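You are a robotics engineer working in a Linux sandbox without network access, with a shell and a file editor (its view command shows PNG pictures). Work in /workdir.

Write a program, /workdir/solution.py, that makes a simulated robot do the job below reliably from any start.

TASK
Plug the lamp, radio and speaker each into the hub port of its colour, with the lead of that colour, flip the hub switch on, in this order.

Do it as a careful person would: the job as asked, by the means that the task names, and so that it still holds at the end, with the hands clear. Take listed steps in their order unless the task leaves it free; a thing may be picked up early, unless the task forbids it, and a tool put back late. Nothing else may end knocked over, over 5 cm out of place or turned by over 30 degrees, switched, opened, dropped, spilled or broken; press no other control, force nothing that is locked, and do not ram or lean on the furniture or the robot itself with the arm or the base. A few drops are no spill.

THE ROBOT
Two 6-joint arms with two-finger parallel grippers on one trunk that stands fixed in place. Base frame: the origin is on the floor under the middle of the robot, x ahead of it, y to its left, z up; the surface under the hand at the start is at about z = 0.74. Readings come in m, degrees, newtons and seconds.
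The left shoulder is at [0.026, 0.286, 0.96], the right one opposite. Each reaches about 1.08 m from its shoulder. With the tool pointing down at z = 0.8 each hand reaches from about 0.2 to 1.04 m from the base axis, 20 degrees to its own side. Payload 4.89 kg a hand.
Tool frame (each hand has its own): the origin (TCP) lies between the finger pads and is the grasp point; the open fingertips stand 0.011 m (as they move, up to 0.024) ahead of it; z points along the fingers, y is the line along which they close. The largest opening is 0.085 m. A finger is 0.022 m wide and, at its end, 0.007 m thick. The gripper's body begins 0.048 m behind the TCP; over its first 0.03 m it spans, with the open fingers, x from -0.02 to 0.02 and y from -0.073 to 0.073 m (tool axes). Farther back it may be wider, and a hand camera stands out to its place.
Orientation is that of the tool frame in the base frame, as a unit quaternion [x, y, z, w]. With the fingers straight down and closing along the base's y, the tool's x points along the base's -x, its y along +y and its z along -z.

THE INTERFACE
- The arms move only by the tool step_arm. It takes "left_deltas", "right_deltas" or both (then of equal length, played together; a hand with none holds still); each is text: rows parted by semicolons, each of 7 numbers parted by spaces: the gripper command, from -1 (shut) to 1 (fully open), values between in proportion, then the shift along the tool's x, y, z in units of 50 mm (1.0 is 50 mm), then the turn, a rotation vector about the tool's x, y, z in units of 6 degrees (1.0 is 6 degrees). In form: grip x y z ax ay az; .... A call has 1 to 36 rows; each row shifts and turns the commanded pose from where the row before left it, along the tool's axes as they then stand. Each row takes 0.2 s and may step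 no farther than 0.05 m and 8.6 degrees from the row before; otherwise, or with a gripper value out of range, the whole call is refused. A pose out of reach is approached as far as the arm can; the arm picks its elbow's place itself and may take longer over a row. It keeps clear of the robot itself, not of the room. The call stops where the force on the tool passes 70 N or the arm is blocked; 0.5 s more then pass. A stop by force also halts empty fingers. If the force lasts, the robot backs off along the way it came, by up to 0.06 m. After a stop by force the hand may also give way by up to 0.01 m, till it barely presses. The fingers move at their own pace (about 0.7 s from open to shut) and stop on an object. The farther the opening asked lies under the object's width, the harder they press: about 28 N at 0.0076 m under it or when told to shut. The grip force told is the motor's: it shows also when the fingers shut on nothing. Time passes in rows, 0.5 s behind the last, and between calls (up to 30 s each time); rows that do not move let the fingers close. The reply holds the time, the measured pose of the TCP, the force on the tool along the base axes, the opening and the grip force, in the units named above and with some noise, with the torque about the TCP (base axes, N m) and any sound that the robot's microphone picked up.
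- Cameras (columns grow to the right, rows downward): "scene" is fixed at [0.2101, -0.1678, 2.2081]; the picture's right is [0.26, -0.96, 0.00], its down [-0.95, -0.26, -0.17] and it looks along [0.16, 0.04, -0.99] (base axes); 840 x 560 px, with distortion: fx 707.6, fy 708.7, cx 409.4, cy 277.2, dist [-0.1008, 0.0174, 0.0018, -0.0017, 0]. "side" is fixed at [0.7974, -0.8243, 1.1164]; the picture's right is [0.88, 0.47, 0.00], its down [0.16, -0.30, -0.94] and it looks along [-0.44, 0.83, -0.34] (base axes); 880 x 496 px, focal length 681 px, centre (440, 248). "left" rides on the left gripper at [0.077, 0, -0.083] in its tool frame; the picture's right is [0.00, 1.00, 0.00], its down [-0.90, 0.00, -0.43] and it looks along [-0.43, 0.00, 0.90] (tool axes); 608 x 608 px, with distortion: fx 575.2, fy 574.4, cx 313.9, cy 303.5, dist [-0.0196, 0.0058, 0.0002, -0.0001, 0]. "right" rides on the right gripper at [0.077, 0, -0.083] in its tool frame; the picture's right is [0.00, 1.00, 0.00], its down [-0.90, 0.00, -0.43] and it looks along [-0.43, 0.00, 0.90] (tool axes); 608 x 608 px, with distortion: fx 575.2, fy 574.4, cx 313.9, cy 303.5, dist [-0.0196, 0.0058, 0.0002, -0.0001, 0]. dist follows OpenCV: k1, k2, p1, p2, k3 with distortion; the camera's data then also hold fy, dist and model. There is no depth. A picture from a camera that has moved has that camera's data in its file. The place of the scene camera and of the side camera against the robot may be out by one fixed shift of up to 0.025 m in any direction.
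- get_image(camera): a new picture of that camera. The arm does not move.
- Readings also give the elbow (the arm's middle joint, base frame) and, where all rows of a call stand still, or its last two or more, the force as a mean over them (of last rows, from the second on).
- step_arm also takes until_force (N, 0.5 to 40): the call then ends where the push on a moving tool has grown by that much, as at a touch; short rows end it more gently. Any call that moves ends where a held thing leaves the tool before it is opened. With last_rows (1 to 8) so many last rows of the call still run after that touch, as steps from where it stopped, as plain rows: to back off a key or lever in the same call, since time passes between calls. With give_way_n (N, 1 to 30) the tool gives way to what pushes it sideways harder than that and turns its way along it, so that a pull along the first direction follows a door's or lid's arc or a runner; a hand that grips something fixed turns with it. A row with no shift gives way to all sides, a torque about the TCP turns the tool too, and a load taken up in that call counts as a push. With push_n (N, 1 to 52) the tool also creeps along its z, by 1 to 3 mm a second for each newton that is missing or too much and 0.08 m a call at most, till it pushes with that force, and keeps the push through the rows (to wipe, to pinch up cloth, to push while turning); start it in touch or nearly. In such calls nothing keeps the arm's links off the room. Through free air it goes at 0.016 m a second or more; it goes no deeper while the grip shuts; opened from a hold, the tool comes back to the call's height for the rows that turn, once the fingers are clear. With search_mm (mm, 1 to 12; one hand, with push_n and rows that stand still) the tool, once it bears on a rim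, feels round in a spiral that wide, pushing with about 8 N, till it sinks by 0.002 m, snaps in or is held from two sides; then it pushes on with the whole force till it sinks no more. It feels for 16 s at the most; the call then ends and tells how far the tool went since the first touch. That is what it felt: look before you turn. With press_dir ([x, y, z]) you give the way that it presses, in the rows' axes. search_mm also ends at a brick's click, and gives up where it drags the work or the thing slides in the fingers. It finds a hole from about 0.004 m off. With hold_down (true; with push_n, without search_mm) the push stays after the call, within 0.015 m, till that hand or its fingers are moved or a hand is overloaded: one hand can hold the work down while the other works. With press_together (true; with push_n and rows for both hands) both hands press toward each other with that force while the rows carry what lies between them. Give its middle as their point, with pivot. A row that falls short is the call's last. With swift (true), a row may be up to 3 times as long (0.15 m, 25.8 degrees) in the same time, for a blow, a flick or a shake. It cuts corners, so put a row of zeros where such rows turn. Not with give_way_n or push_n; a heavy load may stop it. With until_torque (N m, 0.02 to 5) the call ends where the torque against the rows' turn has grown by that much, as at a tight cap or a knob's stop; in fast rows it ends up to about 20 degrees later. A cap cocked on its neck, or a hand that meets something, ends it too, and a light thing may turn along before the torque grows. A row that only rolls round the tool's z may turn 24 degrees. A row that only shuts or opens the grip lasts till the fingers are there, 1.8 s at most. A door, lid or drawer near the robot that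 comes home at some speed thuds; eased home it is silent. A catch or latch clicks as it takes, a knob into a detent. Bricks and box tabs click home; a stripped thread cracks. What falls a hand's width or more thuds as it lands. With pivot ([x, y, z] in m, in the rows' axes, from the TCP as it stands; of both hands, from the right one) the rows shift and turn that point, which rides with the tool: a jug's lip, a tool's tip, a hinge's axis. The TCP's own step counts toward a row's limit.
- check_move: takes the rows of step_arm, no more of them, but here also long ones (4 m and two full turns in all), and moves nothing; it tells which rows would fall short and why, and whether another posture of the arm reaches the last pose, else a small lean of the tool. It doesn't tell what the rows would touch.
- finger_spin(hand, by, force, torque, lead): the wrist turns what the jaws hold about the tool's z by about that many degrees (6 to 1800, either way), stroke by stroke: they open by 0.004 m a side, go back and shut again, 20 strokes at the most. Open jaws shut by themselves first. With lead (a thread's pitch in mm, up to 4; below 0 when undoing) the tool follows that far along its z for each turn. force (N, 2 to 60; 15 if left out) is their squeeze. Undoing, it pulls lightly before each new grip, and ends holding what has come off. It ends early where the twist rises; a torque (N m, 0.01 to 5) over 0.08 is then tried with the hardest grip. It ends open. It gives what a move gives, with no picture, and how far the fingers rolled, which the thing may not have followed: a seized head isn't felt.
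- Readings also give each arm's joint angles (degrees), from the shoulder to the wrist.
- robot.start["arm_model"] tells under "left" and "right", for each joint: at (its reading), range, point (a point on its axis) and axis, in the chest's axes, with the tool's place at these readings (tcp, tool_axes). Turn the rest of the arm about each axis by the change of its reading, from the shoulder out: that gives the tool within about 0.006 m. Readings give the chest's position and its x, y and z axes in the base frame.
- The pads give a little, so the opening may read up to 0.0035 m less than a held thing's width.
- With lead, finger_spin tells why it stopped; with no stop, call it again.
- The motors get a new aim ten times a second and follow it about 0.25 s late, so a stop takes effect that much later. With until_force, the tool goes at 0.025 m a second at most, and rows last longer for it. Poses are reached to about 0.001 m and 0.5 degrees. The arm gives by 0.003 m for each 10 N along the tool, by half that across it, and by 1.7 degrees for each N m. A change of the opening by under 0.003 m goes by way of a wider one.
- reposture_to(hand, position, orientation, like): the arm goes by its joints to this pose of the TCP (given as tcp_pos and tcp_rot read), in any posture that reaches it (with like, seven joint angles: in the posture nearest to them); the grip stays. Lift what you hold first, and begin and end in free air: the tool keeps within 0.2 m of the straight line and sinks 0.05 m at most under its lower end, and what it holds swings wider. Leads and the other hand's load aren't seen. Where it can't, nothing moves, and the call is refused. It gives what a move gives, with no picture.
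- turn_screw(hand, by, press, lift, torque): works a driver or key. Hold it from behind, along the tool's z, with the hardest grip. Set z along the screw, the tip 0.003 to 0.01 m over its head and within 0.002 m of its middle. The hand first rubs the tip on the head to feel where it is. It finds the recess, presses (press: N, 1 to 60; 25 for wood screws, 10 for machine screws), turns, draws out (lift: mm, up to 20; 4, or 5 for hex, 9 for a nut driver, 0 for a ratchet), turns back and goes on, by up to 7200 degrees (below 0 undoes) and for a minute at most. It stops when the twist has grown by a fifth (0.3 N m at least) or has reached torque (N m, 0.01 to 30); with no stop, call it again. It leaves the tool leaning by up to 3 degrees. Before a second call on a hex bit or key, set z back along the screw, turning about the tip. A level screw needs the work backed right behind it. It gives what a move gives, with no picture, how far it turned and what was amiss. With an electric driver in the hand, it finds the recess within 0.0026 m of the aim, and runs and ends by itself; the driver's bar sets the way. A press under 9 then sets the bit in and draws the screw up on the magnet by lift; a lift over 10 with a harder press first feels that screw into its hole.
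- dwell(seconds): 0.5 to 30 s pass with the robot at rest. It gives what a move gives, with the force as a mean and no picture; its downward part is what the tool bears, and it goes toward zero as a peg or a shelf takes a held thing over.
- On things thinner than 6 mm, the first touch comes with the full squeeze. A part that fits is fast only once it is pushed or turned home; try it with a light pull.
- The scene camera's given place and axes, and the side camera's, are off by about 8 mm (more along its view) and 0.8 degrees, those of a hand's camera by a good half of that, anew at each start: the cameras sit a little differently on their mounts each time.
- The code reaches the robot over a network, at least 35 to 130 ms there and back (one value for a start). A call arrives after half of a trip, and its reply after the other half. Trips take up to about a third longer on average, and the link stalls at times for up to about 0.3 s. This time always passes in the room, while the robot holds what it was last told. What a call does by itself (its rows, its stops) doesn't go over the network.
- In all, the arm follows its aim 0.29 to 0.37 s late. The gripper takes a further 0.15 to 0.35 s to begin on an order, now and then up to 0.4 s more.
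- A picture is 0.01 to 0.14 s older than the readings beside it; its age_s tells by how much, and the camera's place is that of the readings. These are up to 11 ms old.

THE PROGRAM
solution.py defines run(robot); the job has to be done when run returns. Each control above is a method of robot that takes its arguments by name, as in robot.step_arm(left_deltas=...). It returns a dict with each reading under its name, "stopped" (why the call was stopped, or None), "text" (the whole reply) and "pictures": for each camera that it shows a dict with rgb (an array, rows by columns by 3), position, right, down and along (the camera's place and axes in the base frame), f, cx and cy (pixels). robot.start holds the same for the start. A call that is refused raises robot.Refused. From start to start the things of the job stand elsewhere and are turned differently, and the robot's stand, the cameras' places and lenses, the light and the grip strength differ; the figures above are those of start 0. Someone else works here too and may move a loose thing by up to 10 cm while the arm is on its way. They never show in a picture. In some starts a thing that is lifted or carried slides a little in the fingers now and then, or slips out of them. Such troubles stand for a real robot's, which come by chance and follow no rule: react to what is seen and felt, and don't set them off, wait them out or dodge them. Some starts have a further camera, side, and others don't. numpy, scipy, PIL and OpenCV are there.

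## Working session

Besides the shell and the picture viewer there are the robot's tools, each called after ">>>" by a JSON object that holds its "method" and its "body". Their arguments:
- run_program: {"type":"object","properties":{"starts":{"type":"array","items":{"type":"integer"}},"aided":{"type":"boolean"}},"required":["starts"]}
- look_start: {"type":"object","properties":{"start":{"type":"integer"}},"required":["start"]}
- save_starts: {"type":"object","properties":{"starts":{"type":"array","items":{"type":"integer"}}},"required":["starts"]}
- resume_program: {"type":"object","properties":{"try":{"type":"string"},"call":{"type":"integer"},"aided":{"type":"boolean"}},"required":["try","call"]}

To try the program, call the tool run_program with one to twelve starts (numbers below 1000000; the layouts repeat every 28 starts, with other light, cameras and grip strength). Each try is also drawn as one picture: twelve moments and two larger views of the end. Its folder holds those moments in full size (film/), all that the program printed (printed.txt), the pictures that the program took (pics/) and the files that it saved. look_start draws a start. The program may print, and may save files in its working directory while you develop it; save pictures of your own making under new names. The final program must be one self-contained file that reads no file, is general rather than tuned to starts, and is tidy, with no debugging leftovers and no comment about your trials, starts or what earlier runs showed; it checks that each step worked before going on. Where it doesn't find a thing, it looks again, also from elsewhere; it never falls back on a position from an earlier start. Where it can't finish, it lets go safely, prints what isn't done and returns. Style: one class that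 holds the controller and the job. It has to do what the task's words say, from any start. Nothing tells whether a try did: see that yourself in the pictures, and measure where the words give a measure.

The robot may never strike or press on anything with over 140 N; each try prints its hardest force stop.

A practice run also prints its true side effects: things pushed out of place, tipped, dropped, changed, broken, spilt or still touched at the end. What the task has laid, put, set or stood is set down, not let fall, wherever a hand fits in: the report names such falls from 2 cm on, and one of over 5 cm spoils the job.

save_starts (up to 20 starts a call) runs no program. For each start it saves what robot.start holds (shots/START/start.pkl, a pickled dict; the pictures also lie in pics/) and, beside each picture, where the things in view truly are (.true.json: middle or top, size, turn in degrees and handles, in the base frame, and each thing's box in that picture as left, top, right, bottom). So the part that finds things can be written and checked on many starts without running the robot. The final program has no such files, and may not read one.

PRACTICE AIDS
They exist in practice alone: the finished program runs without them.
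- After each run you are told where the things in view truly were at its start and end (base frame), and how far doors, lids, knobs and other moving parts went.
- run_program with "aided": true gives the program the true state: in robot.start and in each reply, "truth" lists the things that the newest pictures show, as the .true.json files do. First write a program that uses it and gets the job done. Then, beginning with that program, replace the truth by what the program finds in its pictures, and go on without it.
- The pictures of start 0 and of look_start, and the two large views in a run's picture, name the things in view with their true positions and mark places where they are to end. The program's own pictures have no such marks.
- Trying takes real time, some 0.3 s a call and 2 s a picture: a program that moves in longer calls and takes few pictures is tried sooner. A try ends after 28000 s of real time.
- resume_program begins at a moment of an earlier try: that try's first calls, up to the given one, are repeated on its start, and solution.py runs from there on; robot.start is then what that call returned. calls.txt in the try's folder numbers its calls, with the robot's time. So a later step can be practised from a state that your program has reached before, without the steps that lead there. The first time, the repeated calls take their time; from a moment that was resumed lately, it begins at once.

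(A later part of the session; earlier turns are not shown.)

```bash
cd /workdir && sed -n 1,420p src/p6_job.py
```

```text
# ---------------------------------------------------------------- the job

class Job:
    """The robot's controller and the steps of the job. A step that fails raises RuntimeError."""

    def __init__(self, robot):
        self.robot, self.now = robot, robot.start
        chest = np.array(self.now["chest position"]), self.now["chest axes"]
        self.arms = {hand: arm_from_model(self.now["arm_model"][hand], *chest) for hand in HANDS}
        self.mounts = {hand: inverse(self.tool(hand)) @ make_view(self.now["pictures"][hand]).pose for hand in HANDS}
        self.opening = dict.fromkeys(HANDS, MAX_OPENING)
        self.table = 0.74
        self.hub = None
        self.devices = {}
        self.strayed = set(DEVICES)
        self.seated = {}
        self.held = {}
        self.overturned = set()
        self.scenes = []
        self.switched = False

    # ------------------------------------------------------------ readings and room

    def tool(self, hand):
        return motion(self.now[hand + "_tcp_pos"], Rotation.from_quat(self.now[hand + "_tcp_rot"]).as_rotvec())

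    def joints(self, hand):
        return np.radians(self.now[hand + "_joint angles"])[self.arms[hand].keep]

    def width(self, hand):
        return self.now[hand + "_gripper_width"]

    def reaches(self, hand, *poses):
        return all(solve_arm(self.arms[hand], pose) is not None for pose in poses)

    def socket(self, colour, kind):
        """The frame of the socket that this plug belongs in."""
        return self.hub @ motion((0, PORTS[colour], 0)) if kind == "A" else self.devices[colour]

    def solids(self):
        """What stands on the table, as upright boxes (pose, low, high)."""
        if self.hub is None:
            return []
        boxes = [(self.hub, low, high) for low, high in HUB_BOXES]
        for pose in self.devices.values():
            boxes.append((pose, (*np.negative(DEVICE_HALF), self.table - pose[2, 3]), (*DEVICE_HALF, 0.0)))
        for colour, kind in self.seated:
            boxes.append((self.socket(colour, kind), (-0.005, -0.008, 0.0), (0.005, 0.008, 0.03)))
        return boxes

    def lift_needed(self, points, beside, above):
        """How far these points have to rise to keep these margins from the table and what stands on it."""
        lift = self.table + above - points[:, 2].min()
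        for pose, low, high in self.solids():
            local = place(inverse(pose), points)
            over = np.all((local[:, :2] > np.array(low[:2]) - beside) & (local[:, :2] < np.array(high[:2]) + beside), 1)
            if over.any():
                lift = max(lift, high[2] + above - local[over, 2].min())
        return lift

    def surface(self, view, pixel):
        """The point on the table, the hub or a device that a pixel shows."""
        hits = [on_level(view, [pixel], self.table)[0]]
        for pose, low, high in self.solids():
            hit = on_level(view, [pixel], pose[2, 3] + high[2])[0]
            local = place(inverse(pose), hit)[:2]
            if np.all((local > low[:2]) & (local < high[:2])):
                hits.append(hit)
        return max(hits, key=lambda hit: hit[2])

    def bulk(self, hand):
        """Points of the hand and of the plug in it, in the tool frame."""
        points = [hand_points(self.width(hand)), hand_points(self.opening[hand])]
        if hand in self.held:
            points.append(place(self.held[hand].pose, plug_parts(self.held[hand].kind)[2][0]))
        return np.vstack(points)

    # ------------------------------------------------------------ moving

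    def play(self, ways, **options):
        """Lead the hands through their poses; tell why that stopped early, if it did."""
        count = max(len(way) for way in ways.values())
        ways = {hand: [self.tool(hand)] + way + way[-1:] * (count - len(way)) for hand, way in ways.items()}
        for first in range(0, count, 36):
            rows = {hand + "_deltas": ";".join(row_text(way[i], way[i + 1], self.opening[hand])
                                               for i in range(first, min(first + 36, count)))
                    for hand, way in ways.items()}
            try:
                self.now = self.robot.step_arm(**rows, **options)
            except self.robot.Refused as refusal:
                raise RuntimeError(f"a move was refused: {refusal}") from refusal
            if self.now["stopped"]:
                return self.now["stopped"]
        return None

    def way(self, hand, stops, pace=0.048):
        """Poses through the stops: straight for the TCP, and turning the way the joints allow."""
        arm, joints, fine = self.arms[hand], self.joints(hand), [self.tool(hand)]
        poses = []
        for stop in stops:
            start, goal = fine[-1], solve_arm(arm, stop, 0)
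            swing, fine = rotvec_of(inverse(start) @ stop), []
            for part in np.linspace(0, 1, 25):
                by_joints = goal is not None and 0 < part < 1 and np.abs(goal - joints).max() > 1.0
                pose = forward(arm, joints + (goal - joints) * part) if by_joints else start @ motion(rotvec=swing * part)
                pose[:3, 3] = start[:3, 3] + (stop - start)[:3, 3] * part
                fine.append(pose)
            rows = np.cumsum([0] + [max(np.divide(apart(a, b), (pace, 8.3))) + 1e-6 for a, b in zip(fine, fine[1:])])
            at = np.linspace(0, rows[-1], int(rows[-1]) + 2)[1:]
            turns = Slerp(rows, Rotation.from_matrix([pose[:3, :3] for pose in fine]))(at).as_rotvec()
            shifts = interp1d(rows, [pose[:3, 3] for pose in fine], axis=0)(at)
            poses += [motion(shift, rotvec) for shift, rotvec in zip(shifts, turns)]
            joints = joints if goal is None else goal
        return poses

    def move(self, hand, *stops, pace=0.048):
        self.follow({hand: self.way(hand, stops, pace)})

    def follow(self, ways):
        stopped = self.play(ways)
        if stopped:
            raise RuntimeError(f"a move was stopped: {stopped}")

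    def travel(self, **goals):
        """Take the hands to their goals over the top of whatever is between."""
        ways = {}
        for hand, goal in goals.items():
            start, carrying = self.tool(hand), hand in self.held
            if np.all(np.less(apart(start, goal), (0.003, 2))):
                continue
            bulk, margin = self.bulk(hand), 0.015 if carrying else 0.045
            lifts = [(self.lift_needed(place(pose, bulk), margin, margin), pose[2, 3]) for pose in [start] + self.way(hand, [goal])]
            top = max([0] + [height + lift for lift, height in lifts if lift > 0])
            stops = [raised(pose, top - pose[2, 3]) for pose in (start, goal) if top > pose[2, 3] + 0.002]
            ways[hand] = self.way(hand, stops + [goal], 0.035 if carrying else 0.048)
        if ways:
            self.follow({hand: way + way[-1:] for hand, way in ways.items()})

    def settle(self, hand, goal, within=0.0005):
        """Go to a pose nearby and correct what the arm misses it by."""
        for _ in range(4):
            distance, turned = apart(self.tool(hand), goal)
            if distance < within and turned < 0.6:
                return
            self.move(hand, goal, pace=0.025)

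    def feel(self, hand, goal, force):
        """Go slowly toward a pose; tell whether something was met on the way."""
        return bool(self.play({hand: self.way(hand, [goal], 0.005)}, until_force=force))

    def grip(self, hand, opening):
        self.opening[hand] = opening
        self.play({hand: [self.tool(hand)] * 2})

    def parked(self, hand):
        return pointing_down(PARKED[hand], 180)

    def bring(self, hand, goal):
        """Take one hand to work, with the other out of its way."""
        other = OTHER[hand]
        self.opening[other] = MAX_OPENING
        if np.linalg.norm((self.tool(other) - goal)[:2, 3]) < 0.25:
            self.travel(**{other: self.parked(other)})
        self.travel(**{hand: goal, other: self.parked(other)})

    # ------------------------------------------------------------ looking

    def look(self, hand, at=None):
        """A picture from a hand's camera, with the pixels marked where a hand may hide the point `at`."""
        view = make_view(self.robot.get_image(camera=hand)["pictures"][hand], self.tool(hand) @ self.mounts[hand])
        parts = []
        for owner in HANDS:
            shapes = hand_parts(round(self.width(owner) * 1000))
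            parts += [place(self.tool(owner), shape) for shape in (shapes[:-len(HAND_BOXES)] if owner == hand else shapes)]
        depth = np.inf if at is None else place(inverse(view.pose), at)[2] + 0.004
        view.blind = grown(outline_mask(view, parts, depth), 3)
        return view

    def viewpoint(self, hand, target, distance, sides, leans):
        """The first tool pose in reach and in the clear from which the camera faces the target, or None."""
        for side, lean in product(sides, leans):
            pose = pointing_down(np.zeros(3), side, lean)
            pose = shifted(pose, target - place(pose @ self.mounts[hand], (0, 0, distance)))
            if self.reaches(hand, pose) and self.lift_needed(place(pose, hand_points(MAX_OPENING)), 0.02, 0.02) <= 0:
                return pose
        return None

    def look_at(self, hands, target, distance, sides, leans):
        """A picture of the target by the first of these hands that gets there, or None."""
        for hand in hands:
            pose = self.viewpoint(hand, target, distance, sides, leans)
            if pose is not None:
                self.opening[hand] = MAX_OPENING
                self.bring(hand, pose)
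                return self.look(hand)
        return None

    def overview(self, spot, distance=0.46):
        """A picture of the table round a spot from high above."""
        target = np.array([spot[0], spot[1], self.table])
        view = self.look_at(self.hands_for(spot), target, distance, [180], (20, 10, 0, -10))
        if view is not None and self.hub is not None:
            self.scenes = [view] + self.scenes[:2]
            self.note_devices(view)
        return view

    def overviews(self, near):
        """Overviews of the whole table, beginning with the nearest to this spot."""
        spots = place(self.hub, np.column_stack([OVERVIEWS, np.zeros(len(OVERVIEWS))]))
        for spot in sorted(spots, key=lambda spot: np.linalg.norm((spot - near)[:2])):
            view = self.overview(spot)
            if view is not None:
                yield view

    def note_devices(self, view):
        """Take down where the devices in view stand; tell which of them were seen."""
        hub, seen = self.hub_mask(view), set()
        for colour in DEVICES:
            sockets = [] if (colour, "C") in self.seated else find_sockets(view, colour, self.table, hub)
            if len(sockets) == 1:
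                self.devices[colour] = sockets[0]
                seen.add(colour)
        self.strayed -= seen
        return seen

    def find_hub(self):
        for picture in self.now["pictures"].values():
            hub = find_hub(make_view(picture), self.table + HUB_HEIGHT)[0]
            if hub is not None:
                return hub
        for x, y in product((0.68, 0.82, 0.5), (0.08, -0.15, 0.3)):
            view = self.overview((x, y))
            hub = None if view is None else find_hub(view, self.table + HUB_HEIGHT)[0]
            if hub is not None:
                return hub
        raise RuntimeError("the hub was not found")

    def calibrate(self):
        """Find the hub, and from its ports, seen from all round, how the cameras sit on the hands."""
        hub, sightings = self.find_hub(), []
        aslant = (10, 0, -10, 20, 30)
        for hand in HANDS:
            for sides, leans in (([180], (20, 10, 0, -10)), ([100, 120], aslant), ([180], (-25,)), ([260, 240], aslant)):
                view = self.look_at([hand], hub[:3, 3], 0.21, sides, leans)
                pose, pixels = (None, None) if view is None else find_hub(view, self.table + HUB_HEIGHT)
                if pose is not None:
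                    hub = pose
                    sightings.append((hand, view, pixels))
            if sum(sighting[0] == hand for sighting in sightings) < 3:
                raise RuntimeError("the hub's ports were not seen from enough sides")
        hub, offsets, miss = fit_cameras(sightings, hub)
        if miss > 1.2:
            raise RuntimeError("the pictures of the hub disagree")
        self.hub, self.table = hub, hub[2, 3] - HUB_HEIGHT
        self.mounts = {hand: self.mounts[hand] @ offsets[hand] for hand in HANDS}

    def hub_mask(self, view):
        return outline_mask(view, [place(self.hub, box_corners(*box)) for box in HUB_BOXES])

    def port_mask(self, view):
        rim = rim_points(PATCH[0] + 0.002, PATCH[1] + 0.002)[0]
        rim = box_corners(rim.min(0), rim.max(0))
        return outline_mask(view, [place(self.socket(colour, "A"), rim) for colour in PORTS])

    def fixed_colour(self, view, colour):
        """The pixels in which this colour belongs to the hub, a device or a plug that is home."""
        solids = [place(self.socket(*key), box_corners((-0.007, -0.011, 0), (0.007, 0.011, 0.028)))
                  for key in self.seated if key[0] == colour]
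        if colour in self.devices:
            pose = self.devices[colour]
            solids.append(place(pose, box_corners((-0.032, -0.031, self.table - pose[2, 3]), (0.032, 0.031, 0))))
        return self.port_mask(view) | outline_mask(view, solids)

    def plug_in_view(self, view, colour, kind):
        """The best match for this plug, lying on the table or on the hub, or None."""
        top = outline_mask(view, [place(self.hub, box_corners(HUB_BOXES[0][0][:2] + (0,), HUB_BOXES[0][1]))])
        fits = []
        for level, elsewhere in ((self.table, top), (self.hub[2, 3], ~grown(top, 0.012 * level_scale(view, self.table)))):
            for fit in find_plugs(view, colour, level, self.fixed_colour(view, colour) | elsewhere):
                fit.level = level
                fits.append(fit)
        fits = [fit for fit in fits if fit.kind == kind and fit.match > 0.7]
        return max(fits, key=lambda fit: fit.match - 0.05 * (fit.level > self.table), default=None)

    def find_plug(self, colour, kind):
        """Search the table for a plug: (where it is, its fit). Of a hidden one, only its cable tells where it is."""
        doubtful, cable = [], []
        for view in self.overviews(place(self.hub, OVERVIEWS[kind == "C"] + (0,))):
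            fit = self.plug_in_view(view, colour, kind)
            if fit is not None and fit.match > 0.88 and fit.level == self.table:
                return body_middle(kind, fit.pose), fit
            spots = [point for point, _ in self.cable_in_view(view, colour)]
            cable += [point for point in spots if place(inverse(self.hub), point)[1] > -0.38]
            if fit is not None and sum(np.linalg.norm(point - fit.pose[:3, 3]) < 0.055 for point in spots) >= 3:
                doubtful.append(fit)
        if doubtful:
            fit = max(doubtful, key=lambda fit: fit.match)
            return body_middle(kind, fit.pose), fit
        if not cable:
            raise RuntimeError("the lead was not found")
        other = self.other_end(colour, kind)
        last = max(cable, key=lambda point: np.linalg.norm(point - other))
        return last + 0.02 * unit((last - other) * [1, 1, 0]), None

    def cable_in_view(self, view, colour):
        """Points along the cable of this colour, each with the cable's direction."""
        found, scale = [], level_scale(view, self.table)
        for pixel, along in cable_spots(view.masks[colour] & ~self.fixed_colour(view, colour) & ~view.blind, scale):
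            point, ahead = on_level(view, [pixel, pixel + 5 * along], self.surface(view, pixel)[2] + CABLE_RADIUS)
            found.append((point, unit(ahead - point)))
        return found

    def other_end(self, colour, kind):
        """Where a lead's other end is plugged in, or else the side of the table toward which it is drawn."""
        fast = [self.socket(*key)[:3, 3] for key in self.seated if key[0] == colour]
        return fast[0] if fast else place(self.hub, (-0.12, -0.35 if kind == "A" else 0.25, 0))

    def find_device(self, colour):
        if colour in self.strayed:
            for _ in self.overviews(self.socket(colour, "A")[:3, 3] + (0.05, 2 * PORTS[colour], 0)):
                if colour not in self.strayed:
                    return
            raise RuntimeError(f"the {DEVICES[colour].name}'s socket was not found")

    def look_at_held(self, holder, hands):
        held = self.held[holder]
        return [self.look(hand, body_middle(held.kind, self.tool(holder) @ held.pose)) for hand in hands]

    def measure_held(self, hand):
        """Check with both cameras how the plug sits in the fingers."""
        held, tool, views = self.held[hand], self.tool(hand), self.look_at_held(hand, HANDS)
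        plug = fit_held(views, held.colour, held.kind, tool @ held.pose, tool[:3, 1])
        if max(plug_match(view, held.colour, held.kind, plug) for view in views) < 0.7:
            raise RuntimeError("the plug is not seen in the fingers")
        held.pose = between_pads(inverse(tool) @ plug)
        held.seen = self.held_pixel(hand, views[HANDS.index(hand)])

    def held_pixel(self, hand, view):
        """Where the plug's body shows in the picture of the hand that holds it."""
        held, tool = self.held[hand], self.tool(hand)
        key_on_plug(view, held.colour, held.kind, tool @ held.pose)
        plug = fit_plug([view], held.colour, held.kind, tool @ held.pose, tool[:3, 1], (0.3, 0.6, 4, 0.5, 0.5, 0.5))
        return project(view, body_middle(held.kind, plug))

    # ------------------------------------------------------------ picking a plug up

    def front_grip(self, kind, plug):
        """The tool pose and the width at which a hand pinches the front of a lying plug from above.

        That is its shell, unless it is on edge: so thin a shell would be squeezed out of the pads.
        """
        toward = bearing(plug[:3, 2])
        on_edge = not is_across(plug, heading(toward + 90))
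        width = PLUGS[kind].body[0] if on_edge else PLUGS[kind].shell[1]
        origin = plug[:3, 3] + heading(toward) * (0.0065 if on_edge else 0.012)
        origin[2] = place(plug, (0, 0, 0.004))[2] - 0.0045 + fingertip(width)
        return pointing_down(origin, toward), width

    def on_ground(self, grip, width):
        """This grip with its fingertips just clear of what is under them; None if that lifts it too far."""
        points = np.vstack([hand_points(width), hand_points(width + 0.009)])
        lift = self.lift_needed(place(grip, points), 0.0015, 0.0006)
        return raised(grip, max(lift, 0)) if lift < 0.0035 else None

    def clutter(self, view, grip, opening, own):
        """The area of coloured things, other than the pixels `own`, on which the fingers would come down."""
        half, tips = opening / 2 + 0.007, fingertip(opening)
        ground = outline_mask(view, [place(grip, box_corners((-0.0115, -half, tips - 0.003), (0.0115, half, tips)))])
        return np.sum(ground & coloured(view) & ~own & ~self.port_mask(view)) / pixels_per_metre(view, grip[:3, 3]) ** 2

    def own_pixels(self, view, colour, plug):
        near = outline_mask(view, [place(plug, box_corners((-0.007, -0.011, -0.035), (0.007, 0.011, 0.012)))])
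        return near & grown(view.masks[colour], 4)

    def clear_grip(self, view, colour, kind, plug):
        """The front grip and its width, if the fingers have room there; else None."""
        grip, width = self.front_grip(kind, plug)
        grip = self.on_ground(grip, width)
        if grip is None or abs(plug[2, 2]) > 0.35 or \
                self.clutter(view, grip, width + 0.009, self.own_pixels(view, colour, plug)) > 5e-6:
            return None
        return grip, width

    def pinch(self, hand, grip, opening, least, most):
        """Come down on something and shut the fingers on it; its width has to turn out within these limits."""
        self.grip(hand, opening)
        self.settle(hand, raised(grip, 0.009), 0.0007)
        self.feel(hand, grip, 4)
        if self.tool(hand)[2, 3] > grip[2, 3] + 0.002:
            raise RuntimeError("the fingers met something on the way down")
        self.grip(hand, 0.0)
        if not least < self.width(hand) < most:
            raise RuntimeError("the fingers did not shut on it")

    def pick(self, hand, colour, kind, lying, above):
        """Pick a plug up by its front, which leaves its body free for the other hand."""
        self.opening[hand] = 0.05
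        self.bring(hand, raised(self.front_grip(kind, lying.pose)[0], 0.035))
        near = self.look(hand)
        key_on_plug(near, colour, kind, lying.pose)
        plug = fit_lying([above, near], colour, kind, lying.pose, lying.level)
        if plug_match(near, colour, kind, plug) < 0.8:
            raise RuntimeError("the plug has moved")
        grip, width = self.front_grip(kind, plug)
        grip = self.on_ground(grip, width)
        if grip is None:
            raise RuntimeError("there is no room for the fingers")
        self.pinch(hand, grip, width + 0.009, width - 0.002, width + 0.0025)
        self.held[hand] = SimpleNamespace(colour=colour, kind=kind, side=0, lean=0, trail=0.0,
                                          pose=between_pads(inverse(self.tool(hand)) @ plug))

    # ------------------------------------------------------------ laying a plug in a better place

    def room_round(self, spots, colour):
        """How far these spots on the table are from anything but the lead of this colour."""
        room = np.full(len(spots), 0.015)
        for view in self.scenes[::-1]:
            foreign = opened(coloured(view) & ~grown(view.masks[colour], 3), 1)
            distance = cv2.distanceTransform((~foreign).astype(np.uint8), cv2.DIST_L2, 3)
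            pixels = project(view, spots)
```

```bash
cd /workdir && sed -n 420,800p src/p6_job.py
```

```text
            pixels = project(view, spots)
            seen = sample(grown(view.blind, 20), pixels, 1.0) < 0.5
            room[seen] = sample(distance, pixels)[seen] / level_scale(view, self.table)
        for pose, low, high in self.solids():
            local = place(inverse(pose), spots)[:, :2]
            room = np.minimum(room, np.linalg.norm(local - np.clip(local, low[:2], high[:2]), axis=1) - 0.015)
        return room

    def laying_way(self, hand, held, start):
        """Tool poses that lay the plug on the table where it has room and can be picked up, or None."""
        far_end = self.other_end(held.colour, held.kind)
        spots = place(self.hub, [(x, y, -HUB_HEIGHT) for x, y in
                                 product(np.arange(-0.27, -0.06, 0.015), np.arange(-0.21, 0.15, 0.015))])
        length = np.linalg.norm((spots - far_end)[:, :2], axis=1)
        cost = 0.15 * np.linalg.norm(spots - start[:3, 3], axis=1) - np.minimum(self.room_round(spots, held.colour), 0.05)
        if any(colour == held.colour for colour, _ in self.seated):
            cost += 0.15 * np.abs(length - 0.18) + (length > 0.23)
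        for spot, twist in product(spots[np.argsort(cost)[:120]], (0, 35, -35, 70, -70)):
            toward = bearing(spot - far_end) + twist
            end = pointing_down(np.zeros(3), toward + held.side, held.lean)
            end = shifted(end, spot - heading(toward) * (held.trail + 0.006) - (end @ held.pose)[:3, 3])
            points = np.vstack([hand_points(0.012), hand_points(0.03), place(held.pose, plug_parts(held.kind)[2][0])])
            lift = self.lift_needed(place(end, points), 0.01, 0.001)
            end = raised(end, lift)
            touch = shifted(end, heading(toward) * (held.trail + 0.015) + UP * (min(held.trail, 0.1) + 0.015))
            plug = lying_plug(held.kind, spot, toward, self.table)
            if lift < 0.015 and self.reaches(hand, touch, end) and \
                    all(self.pickers(held.colour, held.kind, shifted(plug, (0.025, y, 0))) for y in (-0.025, 0.025)):
                return touch, end
        return None

    def set_down(self, hand):
        """Lay down what the hand holds, drawing it backward so that the cable trails behind the plug."""
        held = self.held[hand]
        way = self.laying_way(hand, held, self.tool(hand))
        if way is None:
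            raise RuntimeError("there is no place to lay the plug")
        touch, end = way
        height = self.table + 0.075 + min(held.trail, 0.08)
        self.move(hand, raised(self.tool(hand), max(height - self.tool(hand)[2, 3], 0.01)), pace=0.02)
        self.travel(**{hand: raised(touch, max(height - touch[2, 3], 0))})
        self.move(hand, touch, raised(end, 0.005), pace=0.015)
        self.feel(hand, end, 3)
        self.let_go(hand)

    def let_go(self, hand):
        self.grip(hand, min(self.width(hand) + 0.012, MAX_OPENING))
        self.held.pop(hand, None)
        self.move(hand, raised(self.tool(hand), 0.05), pace=0.015)

    def lead_grips(self, view, colour, kind, near, plug):
        """Ways to take hold of a lead near one of its ends, as (cost, point, bearing toward that end, width)."""
        offers = []
        if plug is not None:
            toward = bearing(plug[:3, 2])
            width = PLUGS[kind].body[is_across(plug, heading(toward + 90))]
            offers.append((0.0, body_middle(kind, plug), toward, width))
        for point, way in self.cable_in_view(view, colour):
            distance = np.linalg.norm(point - near)
            if distance > 0.026 or plug is None:
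                offers.append((distance, point, bearing(way * np.sign(way @ (near - point) + 1e-9)), 2 * CABLE_RADIUS))
        return sorted(offers, key=lambda offer: offer[0])

    def relay(self, colour, kind, view, near, plug):
        """Take a lead by its plug or cable and lay that end down in a better place."""
        own, plans = grown(view.masks[colour], 4), []
        for distance, point, toward, width in self.lead_grips(view, colour, kind, near, plug)[:40]:
            opening = width + 0.011
            grip = self.on_ground(pointing_down(point + UP * (fingertip(width) - 0.004), toward), width + 0.002)
            if grip is not None:
                cost = distance + 1500 * self.clutter(view, grip, opening + 0.002, own)
                plans.append((cost, distance, grip[:3, 3], point, toward, width, opening))
        for _, distance, origin, point, toward, width, opening in sorted(plans, key=lambda plan: plan[0])[:8]:
            for hand, side in product(self.hands_for(point), (0, 180)):
                grip = pointing_down(origin, toward + side)
                held = SimpleNamespace(colour=colour, kind=kind, side=side, lean=0, trail=distance,
                                       pose=inverse(grip) @ frame(point, heading(toward), UP))
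                way = self.laying_way(hand, held, grip) if self.reaches(hand, grip, raised(grip, 0.1)) else None
                if way and abs(solve_arm(self.arms[hand], grip)[5] - solve_arm(self.arms[hand], way[1])[5]) < 3.3:
                    self.opening[hand] = opening
                    self.bring(hand, raised(grip, 0.05))
                    self.pinch(hand, grip, opening, 0.0008, PLUGS[kind].body[1] + 0.0025 if distance == 0 else 0.0055)
                    self.held[hand] = held
                    return self.set_down(hand)
        raise RuntimeError("the lead cannot be taken hold of")

    def hands_for(self, point):
        return list(HANDS if point[1] > 0 else HANDS[::-1])

    # ------------------------------------------------------------ from hand to hand

    def body_grip(self, kind, plug, across):
        """The tool pose and the width at which a hand holds a plug's body from behind, its camera on top.

        The plug sits in the pads' lower corner, so that its cable bends away before it gets over their tops.
        """
        flat = is_across(plug, across)
        width, side = PLUGS[kind].body[flat], np.cross(plug[:3, int(flat)], plug[:3, 2])
        pose = frame(place(plug, (0, 0, -PLUGS[kind].body[2])), plug[:3, 2], side * np.sign(side[2]))
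        return pose @ motion((0.007, 0, 0.55 * PLUGS[kind].body[2] - fingertip(width))), width

    def meeting_pose(self, giver, near):
        """Where the giver holds the plug out, in front of the hub, so that both hands get there."""
        toward = 90 if giver == "left" else 270
        offers = [(np.hypot(x + 0.12, y) + abs(twist) / 400, x, y, twist) for x, y, twist in
                  product((-0.12, -0.16, -0.2), np.arange(-0.16, 0.17, 0.04), (0, 25, -25))]
        for _, x, y, twist in sorted(offers):
            spot = np.array([self.hub[0, 3] + x, near[1] + y, self.table + 0.115])
            pose = pointing_down(spot, toward + twist, -45)
            taker = pointing_down(place(pose, (-0.043, 0, 0.014)), toward + twist, 45)
            if self.reaches(giver, pose, pose @ motion((0, 0, -0.09))) and \
                    self.reaches(OTHER[giver], taker, taker @ motion((0, 0, -0.05))):
                return pose
        raise RuntimeError("the hands cannot meet")

    def hand_over(self, giver, near):
        """Pass the plug to the other hand, which takes it so that it points out between the fingers."""
        taker, held = OTHER[giver], self.held[giver]
        meeting, back = self.meeting_pose(giver, near), motion((0.001, 0, -0.037))
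        self.move(giver, raised(self.tool(giver), 0.05), pace=0.02)
        self.travel(**{giver: meeting})
        self.opening[taker] = 0.042
        self.travel(**{taker: self.body_grip(held.kind, meeting @ held.pose, meeting[:3, 1])[0] @ back})
        self.measure_held(giver)
        grip, width = self.body_grip(held.kind, self.tool(giver) @ held.pose, meeting[:3, 1])
        if not 65 < np.degrees(np.arccos(grip[:3, 2] @ meeting[:3, 2])) < 125:
            raise RuntimeError("the plug has turned in the fingers")
        self.move(taker, grip @ motion((0, 0, -0.02)), grip @ motion((0, 0, -0.002)), pace=0.02)
        self.settle(taker, grip, 0.0007)
        self.grip(taker, 0.0)
        if not -0.003 < self.width(taker) - width < 0.002:
            self.grip(taker, 0.042)
            self.move(taker, grip @ back)
            raise RuntimeError("the second hand did not shut on the plug's body")
        held.pose, held.lean = between_pads(inverse(self.tool(taker)) @ self.tool(giver) @ held.pose), 45
        self.held = {taker: held}
        self.grip(giver, 0.045)
        self.move(giver, self.tool(giver) @ motion((0.005, 0, -0.035)))
        held.showing = {hand: self.tool(hand) for hand in HANDS}
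        self.inspect(taker)

    def inspect(self, hand):
        """With the hands as they stood after the handover, check the plug and send the free hand away."""
        other = OTHER[hand]
        self.measure_held(hand)
        self.opening[other] = MAX_OPENING
        self.move(other, self.tool(other) @ motion((0, 0, -0.05)), self.parked(other))

    # ------------------------------------------------------------ plugging in

    def over_socket(self, socket, kind, facing, in_hand, height):
        """The tool pose that holds a plug's tip this high over a socket, facing along or against its x."""
        origin = socket[:3, 3] + UP * (height + PLUGS[kind].shell[2])
        return frame(origin, -UP, socket[:3, 0] * facing) @ inverse(in_hand)

    def facings(self, hand, colour, kind, in_hand):
        """The ways round in which this hand gets the plug into its socket, the better first.

        The cable leaves the fingers on the side away from the camera; at a device, that should face the hub.
        """
        socket, found = self.socket(colour, kind), {}
        for facing in (1, -1) if colour in self.overturned else (-1, 1):
            poses = [self.over_socket(socket, kind, facing, in_hand, height) for height in (0.035, -0.012)]
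            if self.reaches(hand, *poses, poses[0] @ motion((0.04, 0, -0.02))):
                found[facing] = poses[0][:3, 0] @ (self.socket(colour, "A") - socket)[:3, 3]
            elif kind == "A" and not found:
                return []
        return list(found) if kind == "A" else sorted(found, key=found.get)

    def pickers(self, colour, kind, plug):
        """The hands that get at a lying plug while the other one gets at its socket."""
        grip = self.front_grip(kind, plug)[0]
        in_hand = inverse(self.body_grip(kind, plug @ motion(rotvec=(0, 0.01, 0)), grip[:3, 1])[0]) @ plug
        return [hand for hand in (HANDS if plug[1, 2] > 0 else HANDS[::-1])
                if self.reaches(hand, grip, raised(grip, 0.08)) and self.facings(OTHER[hand], colour, kind, in_hand)]

    def sees_socket(self, view, colour):
        """Measure a device's socket anew, where it was or else anywhere in view."""
        socket = fit_socket(view, self.devices[colour])
        if socket is not None:
            self.devices[colour] = socket
        return socket is not None or colour in self.note_devices(view)

    def aim(self, hand, facing):
        """Hold the plug over its socket, clear that of cables and check that nothing has moved."""
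        held = self.held[hand]
        colour, kind, sweeps = held.colour, held.kind, 0
        for _ in range(5):
            self.travel(**{hand: self.over_socket(self.socket(colour, kind), kind, facing, held.pose, 0.03)})
            view = self.look_at_held(hand, [hand])[0]
            seen = kind == "A" or self.sees_socket(view, colour)
            across = self.cable_across(view, self.socket(colour, kind))
            if np.linalg.norm(self.held_pixel(hand, view) - held.seen) > 9:
                self.travel(**{hand: held.showing[hand]})
                self.opening[OTHER[hand]] = 0.045
                self.travel(**{OTHER[hand]: held.showing[OTHER[hand]] @ motion((0, 0, -0.01))})
                self.inspect(hand)
            elif across is not None and sweeps < 2:
                self.sweep(hand, facing, across)
                sweeps += 1
            else:
                return seen
        raise RuntimeError("the plug keeps sliding in the fingers")

    def cable_across(self, view, socket):
        """If a cable shows across this socket, the nearer way to push it off; else None."""
        middle, found = socket[:3, 3], []
        near = outline_mask(view, [place(socket, box_corners((-0.035, -0.035, 0), (0.035, 0.035, 0)))]) & ~view.blind
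        for mask in view.masks.values():
            for pixel, along in cable_spots(mask & near, pixels_per_metre(view, middle)):
                point, ahead = on_level(view, [pixel, pixel + 5 * along], middle[2] + CABLE_RADIUS)
                across = unit(np.cross(ahead - point, UP))
                offset = (point - middle) @ across
                if abs(offset) < 0.003 + 0.003 * abs(across @ socket[:3, 1]):
                    found.append((np.linalg.norm(point - middle), across * np.sign(offset + 1e-9)))
        distance, across = min(found, key=lambda spot: spot[0], default=(1.0, None))
        return across if distance < 0.02 else None

    def sweep(self, hand, facing, across):
        """Push a cable off the socket with the tip of the plug in the hand."""
        held = self.held[hand]
        low = self.over_socket(self.socket(held.colour, held.kind), held.kind, facing, held.pose, 0.0015)

        def farthest(way):
            poses = [shifted(low, way * by) for by in (0.016, 0.012, 0.008, 0.004)]
            return next((p for p in poses if self.lift_needed(place(p, self.bulk(hand)), 0.001, 0.0005) <= 0), low)

        self.move(hand, raised(farthest(-across), 0.012), farthest(-across), farthest(across), low, pace=0.006)

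    def withdraw(self, hand):
        """Let go of a seated plug and leave sideways; a device that comes along by its cable is put back."""
        held, tool = self.held.pop(hand), self.tool(hand)
        for _ in range(3):
            self.grip(hand, self.width(hand) + 0.012)
            self.move(hand, tool @ motion((0.014, 0, 0.003)), tool @ motion((0.02, 0, -0.022)), pace=0.01)
            if held.kind == "A" or self.is_home(self.look(hand), held.colour, held.kind):
                break
            self.move(hand, tool, tool @ motion((0, 0, 0.005)), pace=0.01)
        self.move(hand, self.tool(hand) @ motion((0.01, 0, -0.06)), pace=0.02)

    def is_home(self, view, colour, kind):
        """Whether a plug is seen standing where it was plugged in."""
        seat = self.seated[colour, kind]
        key_on_plug(view, colour, kind, seat)
        plug = fit_plug([view], colour, kind, seat, seat[:3, 1], (1.5, 1.5, 0.5, 3, 3, 3))
        return apart(plug, seat)[0] < 0.004 and plug_match(view, colour, kind, plug) > 0.8

    def insert(self, hand):
        """Push the plug in the hand home, and try it the other way round if it does not go."""
        held = self.held[hand]
        colour, kind = held.colour, held.kind
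        for facing in self.facings(hand, colour, kind, held.pose):
            if not self.aim(hand, facing):
                continue
            socket = self.socket(colour, kind)
            self.settle(hand, self.over_socket(socket, kind, facing, held.pose, 0.003), 0.0006)
            self.play({hand: [self.tool(hand)] * 3}, push_n=20, search_mm=3)
            plug = self.tool(hand) @ held.pose
            if "snap" in self.now["text"] and plug[2, 3] - socket[2, 3] < 0.004:
                self.seated[colour, kind] = frame(socket[:3, 3] + UP * 0.0005, -UP, socket[:3, 0])
                return self.withdraw(hand)
            self.move(hand, raised(self.tool(hand), 0.025), pace=0.01)
            if kind == "A":
                self.overturned ^= {colour}
        if kind == "C":
            self.strayed.add(colour)
        raise RuntimeError("the plug did not go in")

    def attempt(self, colour, kind):
        """One go at a plug: it ends in its socket, or in a place where it is easier to pick up."""
        if kind == "C":
            self.find_device(colour)
        near, lying = self.find_plug(colour, kind)
        toward = 180 if lying is None else bearing(lying.pose[:3, 2])
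        hands = [] if lying is None else self.pickers(colour, kind, lying.pose)
        above = self.look_at(hands + self.hands_for(near), near, 0.2, [toward, toward + 180, 180], (22, 10, 0, -10))
        if above is None:
            raise RuntimeError("the plug is out of reach")
        seen = self.plug_in_view(above, colour, kind)
        if seen is None and lying is not None and lying.match > 0.88 and lying.level == self.table:
            raise RuntimeError("the plug is not where it was")
        plug = seen.pose if seen is not None and seen.match > 0.88 else None
        if plug is not None:
            near, hands = body_middle(kind, plug), self.pickers(colour, kind, plug)
        if plug is None or not hands or not self.clear_grip(above, colour, kind, plug):
            return self.relay(colour, kind, above, near, plug)
        self.pick(hands[0], colour, kind, seen, above)
        self.hand_over(hands[0], (self.socket(colour, kind) + self.socket(colour, "A"))[:3, 3] / 2)
        self.insert(OTHER[hands[0]])

    def recover(self):
        """After a step has failed: lay down what is still held, and open the hands."""
        for hand in sorted(HANDS, key=lambda hand: hand in self.held):
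            try:
                if hand in self.held and self.width(hand) > 0.001:
                    self.set_down(hand)
            except RuntimeError as trouble:
                print(f"  while laying the plug down: {trouble}")
            try:
                if self.opening[hand] < 0.035:
                    self.let_go(hand)
                self.opening[hand] = MAX_OPENING if self.tool(hand)[2, 3] > self.table + 0.12 else self.opening[hand]
                self.travel(**{hand: self.parked(hand)})
            except RuntimeError as trouble:
                print(f"  while clearing the {hand} hand: {trouble}")

    def connect(self, colour, kind):
        for _ in range(7):
            try:
                self.attempt(colour, kind)
            except RuntimeError as trouble:
                print(f"{colour} USB-{kind} plug: {trouble}")
                self.recover()
            if (colour, kind) in self.seated:
                return
        raise RuntimeError(f"the {colour} USB-{kind} plug could not be plugged in")

    # ------------------------------------------------------------ the switch and the whole job

    def switch_on(self):
        """Press the rocker's far end with shut fingers until it is seen to be on."""
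        rocker = place(self.hub, (0, SWITCH, 0))
        presses = [(hand, pointing_down(place(self.hub, (0.0125, SWITCH, 0.002 + fingertip(0))), side))
                   for side, hand in product((270, 90), self.hands_for(rocker))]
        presses = [(hand, press) for hand, press in presses if self.reaches(hand, press, raised(press, 0.1))
                   and self.lift_needed(place(raised(press, 0.008), hand_points(0)), 0.001, 0.001) <= 0]
        for (hand, press), force in zip(presses[:1] * 2 + presses, (3, 6, 10)):
            self.opening[hand] = 0.0
            self.bring(hand, raised(press, 0.06))
            self.settle(hand, raised(press, 0.014), 0.001)
            self.feel(hand, press, force)
            clicked = "click" in self.now["text"]
            self.move(hand, raised(press, 0.08), pace=0.02)
            view = self.look_at([hand, OTHER[hand]], rocker, 0.2, [270, 250, 90], (-10, 0, 10))
            seen = None if view is None else rocker_is_on(view, self.hub)
            self.switched = clicked if seen is None else seen
            if self.switched:
                return
        raise RuntimeError("the switch did not go on")

    def check_plugs(self):
        """Look over the hub and the devices, and strike off each plug whose socket is seen to be empty."""
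        for spot in ((0.04, 0.04, 0), (0.05, -0.17, 0)):
            view = self.overview(place(self.hub, spot), 0.33)
            for colour, kind in list(self.seated) if view is not None else ():
                if kind == "A":
                    empty = slot_colour(view, self.socket(colour, kind)) < 0.6
                else:
                    empty = find_sockets(view, colour, self.table, self.hub_mask(view))
                if empty:
                    print(f"the {colour} USB-{kind} plug has come out")
                    del self.seated[colour, kind]
                    self.strayed.add(colour)

    def undone(self):
        return [key for key in product(PORTS, PLUGS) if key not in self.seated]

    def run(self):
        try:
            self.calibrate()
            for _ in range(3):
                for colour, kind in self.undone():
                    self.connect(colour, kind)
                self.check_plugs()
                if not self.undone():
                    self.switch_on()
                    break
        except RuntimeError as trouble:
            print(f"giving up: {trouble}")
        self.recover()
        for colour, kind in self.undone():
            print(f"not done: the {colour} lead is not plugged into the {'hub' if kind == 'A' else DEVICES[colour].name}")
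        if not self.switched:
            print("not done: the hub is not switched on")


def run(robot):
    Job(robot).run()
```

```bash
cd /workdir && cat dev/harness.py dev/mk.py dev/tr.sh dev/see.py dev/lay.py dev/ed.py; ls; ls runs 2>/dev/null | tail -30
```

```text
# ================================================================ development harness
import pickle, time, base64, traceback, zlib
RESUME = None
STOP_AFTER = None
LOG, LINES, SNAPS, STACK, FITS = [], [], [], [], []
STATE = ('mounts', 'opening', 'table', 'hub', 'devices', 'seated', 'held', 'overturned', 'arms', 'strayed')
T0 = time.time()
class Wrap:
    def __init__(s, r): s.r = r; s.start = r.start; s.n = 0; s.Refused = r.Refused; s.t = 0; s.truth = {}; s.last = r.start
    def __getattr__(s, name):
        def f(**k):
            s.n += 1
            o = getattr(s.r, name)(**k)
            s.t = o.get('time', s.t)
            if name == 'get_image':
                p = dict(o['pictures'][k['camera']]); p['cam'] = k['camera']; p['tag'] = STACK[-1] if STACK else ''
                p['read'] = {a: b for a, b in s.last.items() if a not in ('pictures', 'text')}; p['fits'] = []; p['call'] = s.n
                p['rgb'] = cv2.imencode('.png', p['rgb'])[1]
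                p['truth'] = {t['name']: t for t in o.get('truth', [])}
                LOG.append(p)
            else:
                s.last = o
                extra = [l for l in o['text'].splitlines() if 'heard' in l]
                opts = {a: b for a, b in k.items() if 'deltas' not in a}
                if o.get('stopped') or extra or 'push_n' in opts:
                    say('!', *opts.values(), (o.get('stopped') or '').replace('stopped in row', '').replace('; the commanded pose is now the measured one', '').replace('it sank and bears again, or is held from two sides', 'sank'), *extra, *[np.round(o[h + '_contact_force']).tolist() for h in HANDS if h + '_deltas' in k])
            return o
        return f
def say(*a): LINES.append('%3d %5.1f p%-2d ' % (W.n, W.t, len(LOG)) + ' ' * len(STACK) + ' '.join(str(x) for x in a))
def short(x):
    if isinstance(x, np.ndarray) and x.shape == (4, 4):
        return '<%.1f %.1f %.1f z%.0f/%.1f x%.0f>' % (*x[:3, 3] * 1e3, bearing(x[:3, 2]), np.degrees(np.arcsin(np.clip(x[2, 2], -1, 1))), bearing(x[:3, 0]))
    if isinstance(x, np.ndarray): return str(np.round(x, 3).tolist()) if x.size < 7 else 'arr'
    if isinstance(x, (list, tuple)): return '[' + ' '.join(short(i) for i in x[:4]) + ']'
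    if isinstance(x, SimpleNamespace): return 'view' if hasattr(x, 'image') else short(list(vars(x).values()))
    if isinstance(x, float): return '%.4f' % x
    return str(x)
def traced(name, fn):
    def f(self, *a, **k):
        if name in SNAP_AT:
            SNAPS.append((W.n, name, short(a), pickle.dumps({s: getattr(self, s) for s in STATE if hasattr(self, s)})))
        if name not in QUIET: say(name, *[short(x) for x in a])
        STACK.append(name)
        try: o = fn(self, *a, **k)
        except RuntimeError as e:
            STACK.pop()
            if not getattr(e, 'said', 0): say('X', name, e); e.said = 1
            raise
        STACK.pop()
        if name in QUIET or o is not None: say('=', name, short(o), *([short(h.pose) for h in self.held.values()] if name == 'measure_held' else []))
        if STOP_AFTER and STOP_AFTER(name, a): raise KeyboardInterrupt
        return o
    return f
SNAP_AT = ('switch_on', 'attempt', 'check_plugs')
QUIET = ('cable_across', 'is_home', 'sees_socket', 'find_plug', 'plug_in_view', 'clear_grip', 'held_pixel', 'measure_held')
SKIP = ('tool joints width reaches socket solids lift_needed bulk play way move follow travel settle feel grip parked bring look viewpoint '
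        'look_at overviews overview note_devices front_grip body_grip look_at_held over_socket run __init__ meeting_pose surface port_mask fixed_colour hub_mask cable_in_view other_end undone on_ground clutter own_pixels room_round laying_way lead_grips hands_for facings pickers connect let_go inspect pinch find_hub').split()
for _n, _f in list(vars(Job).items()):
    if callable(_f) and _n not in SKIP and not _n.startswith('_'): setattr(Job, _n, traced(_n, _f))
_look = Job.look
def _look2(self, *a, **k):
    v = _look(self, *a, **k); v.log = LOG[-1]; v.log['pose'] = v.pose; v.log['blind'] = np.packbits(v.blind); return v
Job.look = _look2
_match = plug_match
def plug_match(view, colour, kind, pose):
    m = _match(view, colour, kind, pose)
    if hasattr(view, 'log'): view.log['fits'].append((colour, kind, pose, m))
    return m
_fc = fit_cameras
def fit_cameras(*a):
    o = _fc(*a); say('calib', short(o[0]), '%.2f' % o[2], len(a[0])); return o
_grip = Job.grip
def _grip2(self, hand, opening):
    _grip(self, hand, opening)
    if opening == 0: say('shut', hand, '%.1f' % (self.width(hand) * 1e3), self.now[hand + '_finger_force'], short(self.tool(hand)))
Job.grip = _grip2
def run(robot):
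    global W
    W = Wrap(robot)
    try:
        if RESUME:
            job = Job.__new__(Job); job.robot = W; job.scenes = []; job.strayed = set(); job.switched = False; W.n = RESUME[0]; job.now = robot.start if 'left_tcp_pos' in robot.start else W.dwell(seconds=0.5)
            vars(job).update(pickle.loads(zlib.decompress(base64.b64decode(RESUME[1]))))
            DEV(job)
        else:
            DEV(Job(W))
    except KeyboardInterrupt: pass
    except Exception as e:
        LINES.append('' if isinstance(e, RuntimeError) else traceback.format_exc(limit=-3)); print('ended by', repr(e))
    finally:
        say('real %.0f s' % (time.time() - T0))
        open('trace.txt', 'w').write('\n'.join(LINES) + '\n')
        pickle.dump(LOG, open('log.pkl', 'wb')); pickle.dump(SNAPS, open('snaps.pkl', 'wb'))
_lah = Job.look_at_held
def _lah2(self, hand, hands):
    views = _lah(self, hand, hands); h = self.held[hand]; pose = self.tool(hand) @ h.pose
    for v in views: v.log['prior'] = (h.colour, h.kind, pose, hand)
    t = views[-1].log['truth'].get(f'{h.colour} lead usb-{h.kind.lower()} plug')
    if t:
        c = place(pose, (0, 0, PLUGS[h.kind].shell[2] - t['size'][2] / 2))
        say('truth', np.round(pose[:3, :3].T @ (t['centre'] - c) * 1e3, 1), 'tilt %.0f' % (t['tilt'] - 90 - np.degrees(np.arcsin(pose[2, 2]))))
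    return views
Job.look_at_held = _lah2
def DEV(job):
    if job.hub is not None: job.calibrate = lambda: None
    job.run()
_slot = slot_colour
def slot_colour(*a):
    o = _slot(*a)
    if o == o: say('slot %.2f' % o)
    return o
"""mk.py [final] | [run_start call] [extra.py]"""
import sys,glob,pickle,base64,zlib
sys.path.insert(0,'/workdir/dev')
from mont import rundir
s=''.join(open(f).read() for f in sorted(glob.glob('/workdir/src/p*.py')))
a=sys.argv[1:]
if a!=['final']:
    s+=open('/workdir/dev/harness.py').read()
    extra=[x for x in a if x.endswith('.py')]; a=[x for x in a if x not in extra]
    if a:
        sn=[x for x in pickle.load(open(rundir(a[0])+'/snaps.pkl','rb')) if x[0]==int(a[1])][0]
        s+='RESUME = (%d, %r)\n'%(sn[0],base64.b64encode(zlib.compress(sn[3])).decode()); print(rundir(a[0]),sn[:3])
    for x in extra: s+=open(x).read()
compile(s,'s','exec'); open('/workdir/solution.py','w').write(s)
#!/bin/bash
# tr.sh run_start [from to]  (lines whose call number lies between from and to)
d=$(ls -d /workdir/runs/$(printf %03d ${1%_*})_start${1#*_})
awk -v a=${2:-0} -v b=${3:-9999} '($1+0>=a && $1+0<=b) || $1+0==0' $d/trace.txt | grep -v -E "held_pixel|= find_plug|find_device|cable_across None|= sees_socket True|= aim |= is_home True| withdraw |= clear_grip \[| insert | hand_over |measure_held|calibrate|^  File|^    [a-z~]|^ +[~^]+$|${X:-zzz}" | sed -e 's/the force on the tool changed by as much as was asked.*got/touch/; s/ 0\.7[0-9]*\]/]/; s/ view//; s/  */ /g; s/= plug_in_view/piv/; s/\(pick [a-z]*\).*/\1/; s/\(shut [a-z]* [0-9.]*\) .*/\1/; s/ [0-9] ([a-z]* hand)://' | cut -c1-130
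"""see.py run_start [idx expr] [cols] [size] [z] : logged pictures with fits; z = zoom on the last fit"""
from lib import *
def getL(r):
    L=getlog(r)
    for p in L:
        if p['rgb'].ndim<3: p['rgb']=cv2.imdecode(p['rgb'],1)
    return L
def view_of(p):
    v=make_view(p,p.get('pose'))
    if 'blind' in p: v.blind=np.unpackbits(p['blind'])[:v.value.size].reshape(v.value.shape)>0
    return v
def zoom(v,kind,pose,half=0.03,n=400):
    sc=pixels_per_metre(v,pose[:3,3]); c=project(v,place(pose,(0,0,-0.005)))
    g=np.stack(np.meshgrid(np.linspace(-half,half,n),np.linspace(-half,half,n)),-1)*sc+c
    im=np.ascontiguousarray(np.clip(cv2.remap(v.image,g.astype(np.float32),None,cv2.INTER_CUBIC)[...,::-1]*150,0,255).astype(np.uint8))
    d=colour_distance(v,kind,pose,g.reshape(-1,2)).reshape(n,n); sh=part_distances(v,kind,pose,g.reshape(-1,2))[2].reshape(n,n)
    px=2*half*sc/n
    im[np.abs(sh)<0.5*px]=(255,255,0); im[np.abs(d)<0.5*px]=(0,255,0)
    bl=sample(v.blind,g)>0.5; im[bl^grown(bl,1)]=(255,0,255)
    return im
if __name__=='__main__':
    a=sys.argv[1:]; z='z' in a; a=[x for x in a if x!='z']; ims=[]
    for spec in a[0].split('+'):
      r,idx=(spec.split(':',1)+['all'])[:2]
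      L=getL(r)
      for i in (range(len(L)) if idx=='all' else eval('np.r_[%s]'%idx)):
        p=L[i]; v=view_of(p); t=f"{r} {i%len(L)} {p['cam'][0]} {p['tag']}"
        if z and p['fits']:
            c,k,pose,m=p['fits'][-1]; im=zoom(v,k,pose); t+=' %.2f'%m
        else:
            im=np.clip(v.image[...,::-1]*140,0,255).astype(np.uint8).copy(); im[v.blind^grown(v.blind,1)]=(255,0,255)
            if z: im=cv2.resize(im,(400,400),interpolation=cv2.INTER_AREA)
        cv2.putText(im,t,(3,20),0,0.5 if z else 0.75,(255,255,255),1 if z else 2); ims.append(im)
    show(ims,int(a[1]) if len(a)>1 else 4,int(a[2]) if len(a)>2 else 400)
from lib import *
ims=[]
S=620
for s in range(28):
    T=truth(s); sw=T.get('hub switch'); 
    st=load(s)['pictures']
    hub=np.array(sw['centre'])+[0,0.08,0] if sw else None
    im=np.full((300,420,3),200,np.uint8)
    def P(p): return (int(160-(p[1]-hub[1])*S),int(95-(p[0]-hub[0])*S))
    cv2.rectangle(im,P(hub+[0.025,0.064,0]),P(hub+[-0.025,-0.104,0]),(60,60,60),-1)
    cv2.line(im,P(hub+[0.2,0.22,0]),P(hub+[-0.4,0.22,0]),(0,0,0),1); cv2.line(im,P(hub+[0.02,-0.39,0]),P(hub+[-0.155,-0.39,0]),(0,90,150),2)
    for c,col in (('red',(0,0,220)),('yellow',(0,190,230)),('blue',(220,60,0))):
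        t=T.get(f'short {c} lead')
        if t:
            pts=t['corners']; cv2.polylines(im,[np.array([P(p) for p in pts])],False,col,2)
        for k in 'ac':
            t=T.get(f'{c} lead usb-{k} plug')
            if t: cv2.circle(im,P(t['centre']),5 if k=='a' else 3,col,-1)
        t=T.get(f'{c} {DEVICES[c].name}')
        if t: cv2.rectangle(im,P(np.add(t['centre'],[0.027,0.027,0])),P(np.add(t['centre'],[-0.027,-0.027,0])),col,2)
    cv2.putText(im,'%d %.2f %.2f'%(s,hub[0],hub[1]),(250,290),0,0.6,(0,0,0),2); im[-1]=0; im[:,-1]=0; ims.append(im)
show(ims,5,270)
import re
def sub(f, a, b, n=1):
    s = open('/workdir/src/' + f).read()
    assert s.count(a) >= 1 and (n == 0 or s.count(a) == n), (f, s.count(a), a)
    open('/workdir/src/' + f, 'w').write(s.replace(a, b))
def fn(f, name, new):
    """replace a whole function or method"""
    s = open('/workdir/src/' + f).read()
    m = re.search(r'^( *)def %s\(' % name, s, re.M); assert m, name
    ind = m.group(1)
    e = re.compile(r'^ {0,%d}(?=\S)' % len(ind), re.M).search(s, s.index('\n', m.end()) + 1)
    end = e.start() if e else len(s)
    gap = s[m.start():end]; gap = gap[len(gap.rstrip('\n')):]
    open('/workdir/src/' + f, 'w').write(s[:m.start()] + (new.strip('\n') + gap if new.strip() else '') + s[end:])
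dev
pics
runs
shots
solution.py
src
start0
v
003_start26
004_start0
005_start0
006_start0
007_start0
008_start0
009_start19
009_start26
009_start4
010_start0
011_start0
012_start0
012_start14
013_start0
013_start13
013_start19
013_start4
014_start0
015_start4
016_start0
017_start0
018_start0
019_start13
019_start19
019_start3
019_start4
```

```bash
cd /workdir && cat dev/lib.py dev/mont.py && python3 dev/mk.py && cd dev && python3 lay.py; ls ../v ../shots | head -60; ls ../runs/019_start3
```

```text
import glob,pickle,json,sys,time
for f in sorted(glob.glob('/workdir/src/p*.py')): exec(compile(open(f).read(),f,'exec'))
from mont import mont,getlog,rundir
def load(s): return pickle.load(open(f'/workdir/shots/{s}/start.pkl','rb'))
def truth(s): return {t['name']:t for t in json.load(open(f'/workdir/shots/{s}/pics/000_scene.true.json'))['things']}
def show(ims,cols=3,size=None): cv2.imwrite('/workdir/v/a.png',mont(ims,cols,size))
def bgr(v): return np.ascontiguousarray(np.clip(v.image[...,::-1]*120,0,255).astype(np.uint8))
np.set_printoptions(suppress=True,linewidth=170,precision=4)
import sys,pickle,cv2,numpy as np,glob
def mont(ims,cols=3,size=None):
    if size: ims=[cv2.resize(i,(int(i.shape[1]*size/i.shape[0]),size),interpolation=cv2.INTER_AREA) for i in ims]
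    H=max(i.shape[0] for i in ims);W=max(i.shape[1] for i in ims)
    ims=[np.pad(i,((0,H-i.shape[0]),(0,W-i.shape[1]),(0,0))) for i in ims]
    while len(ims)%cols: ims.append(ims[0]*0)
    return np.vstack([np.hstack(ims[i:i+cols]) for i in range(0,len(ims),cols)])
def rundir(r):
    a=str(r).split('_'); return sorted(glob.glob(f'/workdir/runs/{int(a[0]):03d}_start'+(a[1] if len(a)>1 else '*')))[0]
def getlog(r): return pickle.load(open(rundir(r)+'/log.pkl','rb'))
if __name__=='__main__':
    ims=[]
    for r in sys.argv[1].split(','):
        L=getlog(r)
        for i in eval(sys.argv[2]) if sys.argv[2]!='all' else range(len(L)):
            im=L[i]['rgb'][:,:,::-1].copy(); cv2.putText(im,f"{i} {L[i]['cam']} {L[i]['tag']}",(5,25),0,0.8,(0,255,255),2); ims.append(im)
    cv2.imwrite('/workdir/v/a.png',mont(ims,int(sys.argv[3]) if len(sys.argv)>3 else 3,int(sys.argv[4]) if len(sys.argv)>4 else None))
../shots:
0
1
10
11
12
13
14
15
16
17
18
19
2
20
21
22
23
24
25
26
27
3
4
5
6
7
8
9

../v:
a.png
b.png
sheet0.png
sheet1.png
sheet2.png
sheet3.png
sheet4.png
sheet5.png
sheet6.png
calls.txt
film
film.png
log.pkl
pics
printed.txt
snaps.pkl
solution.py
trace.txt
```

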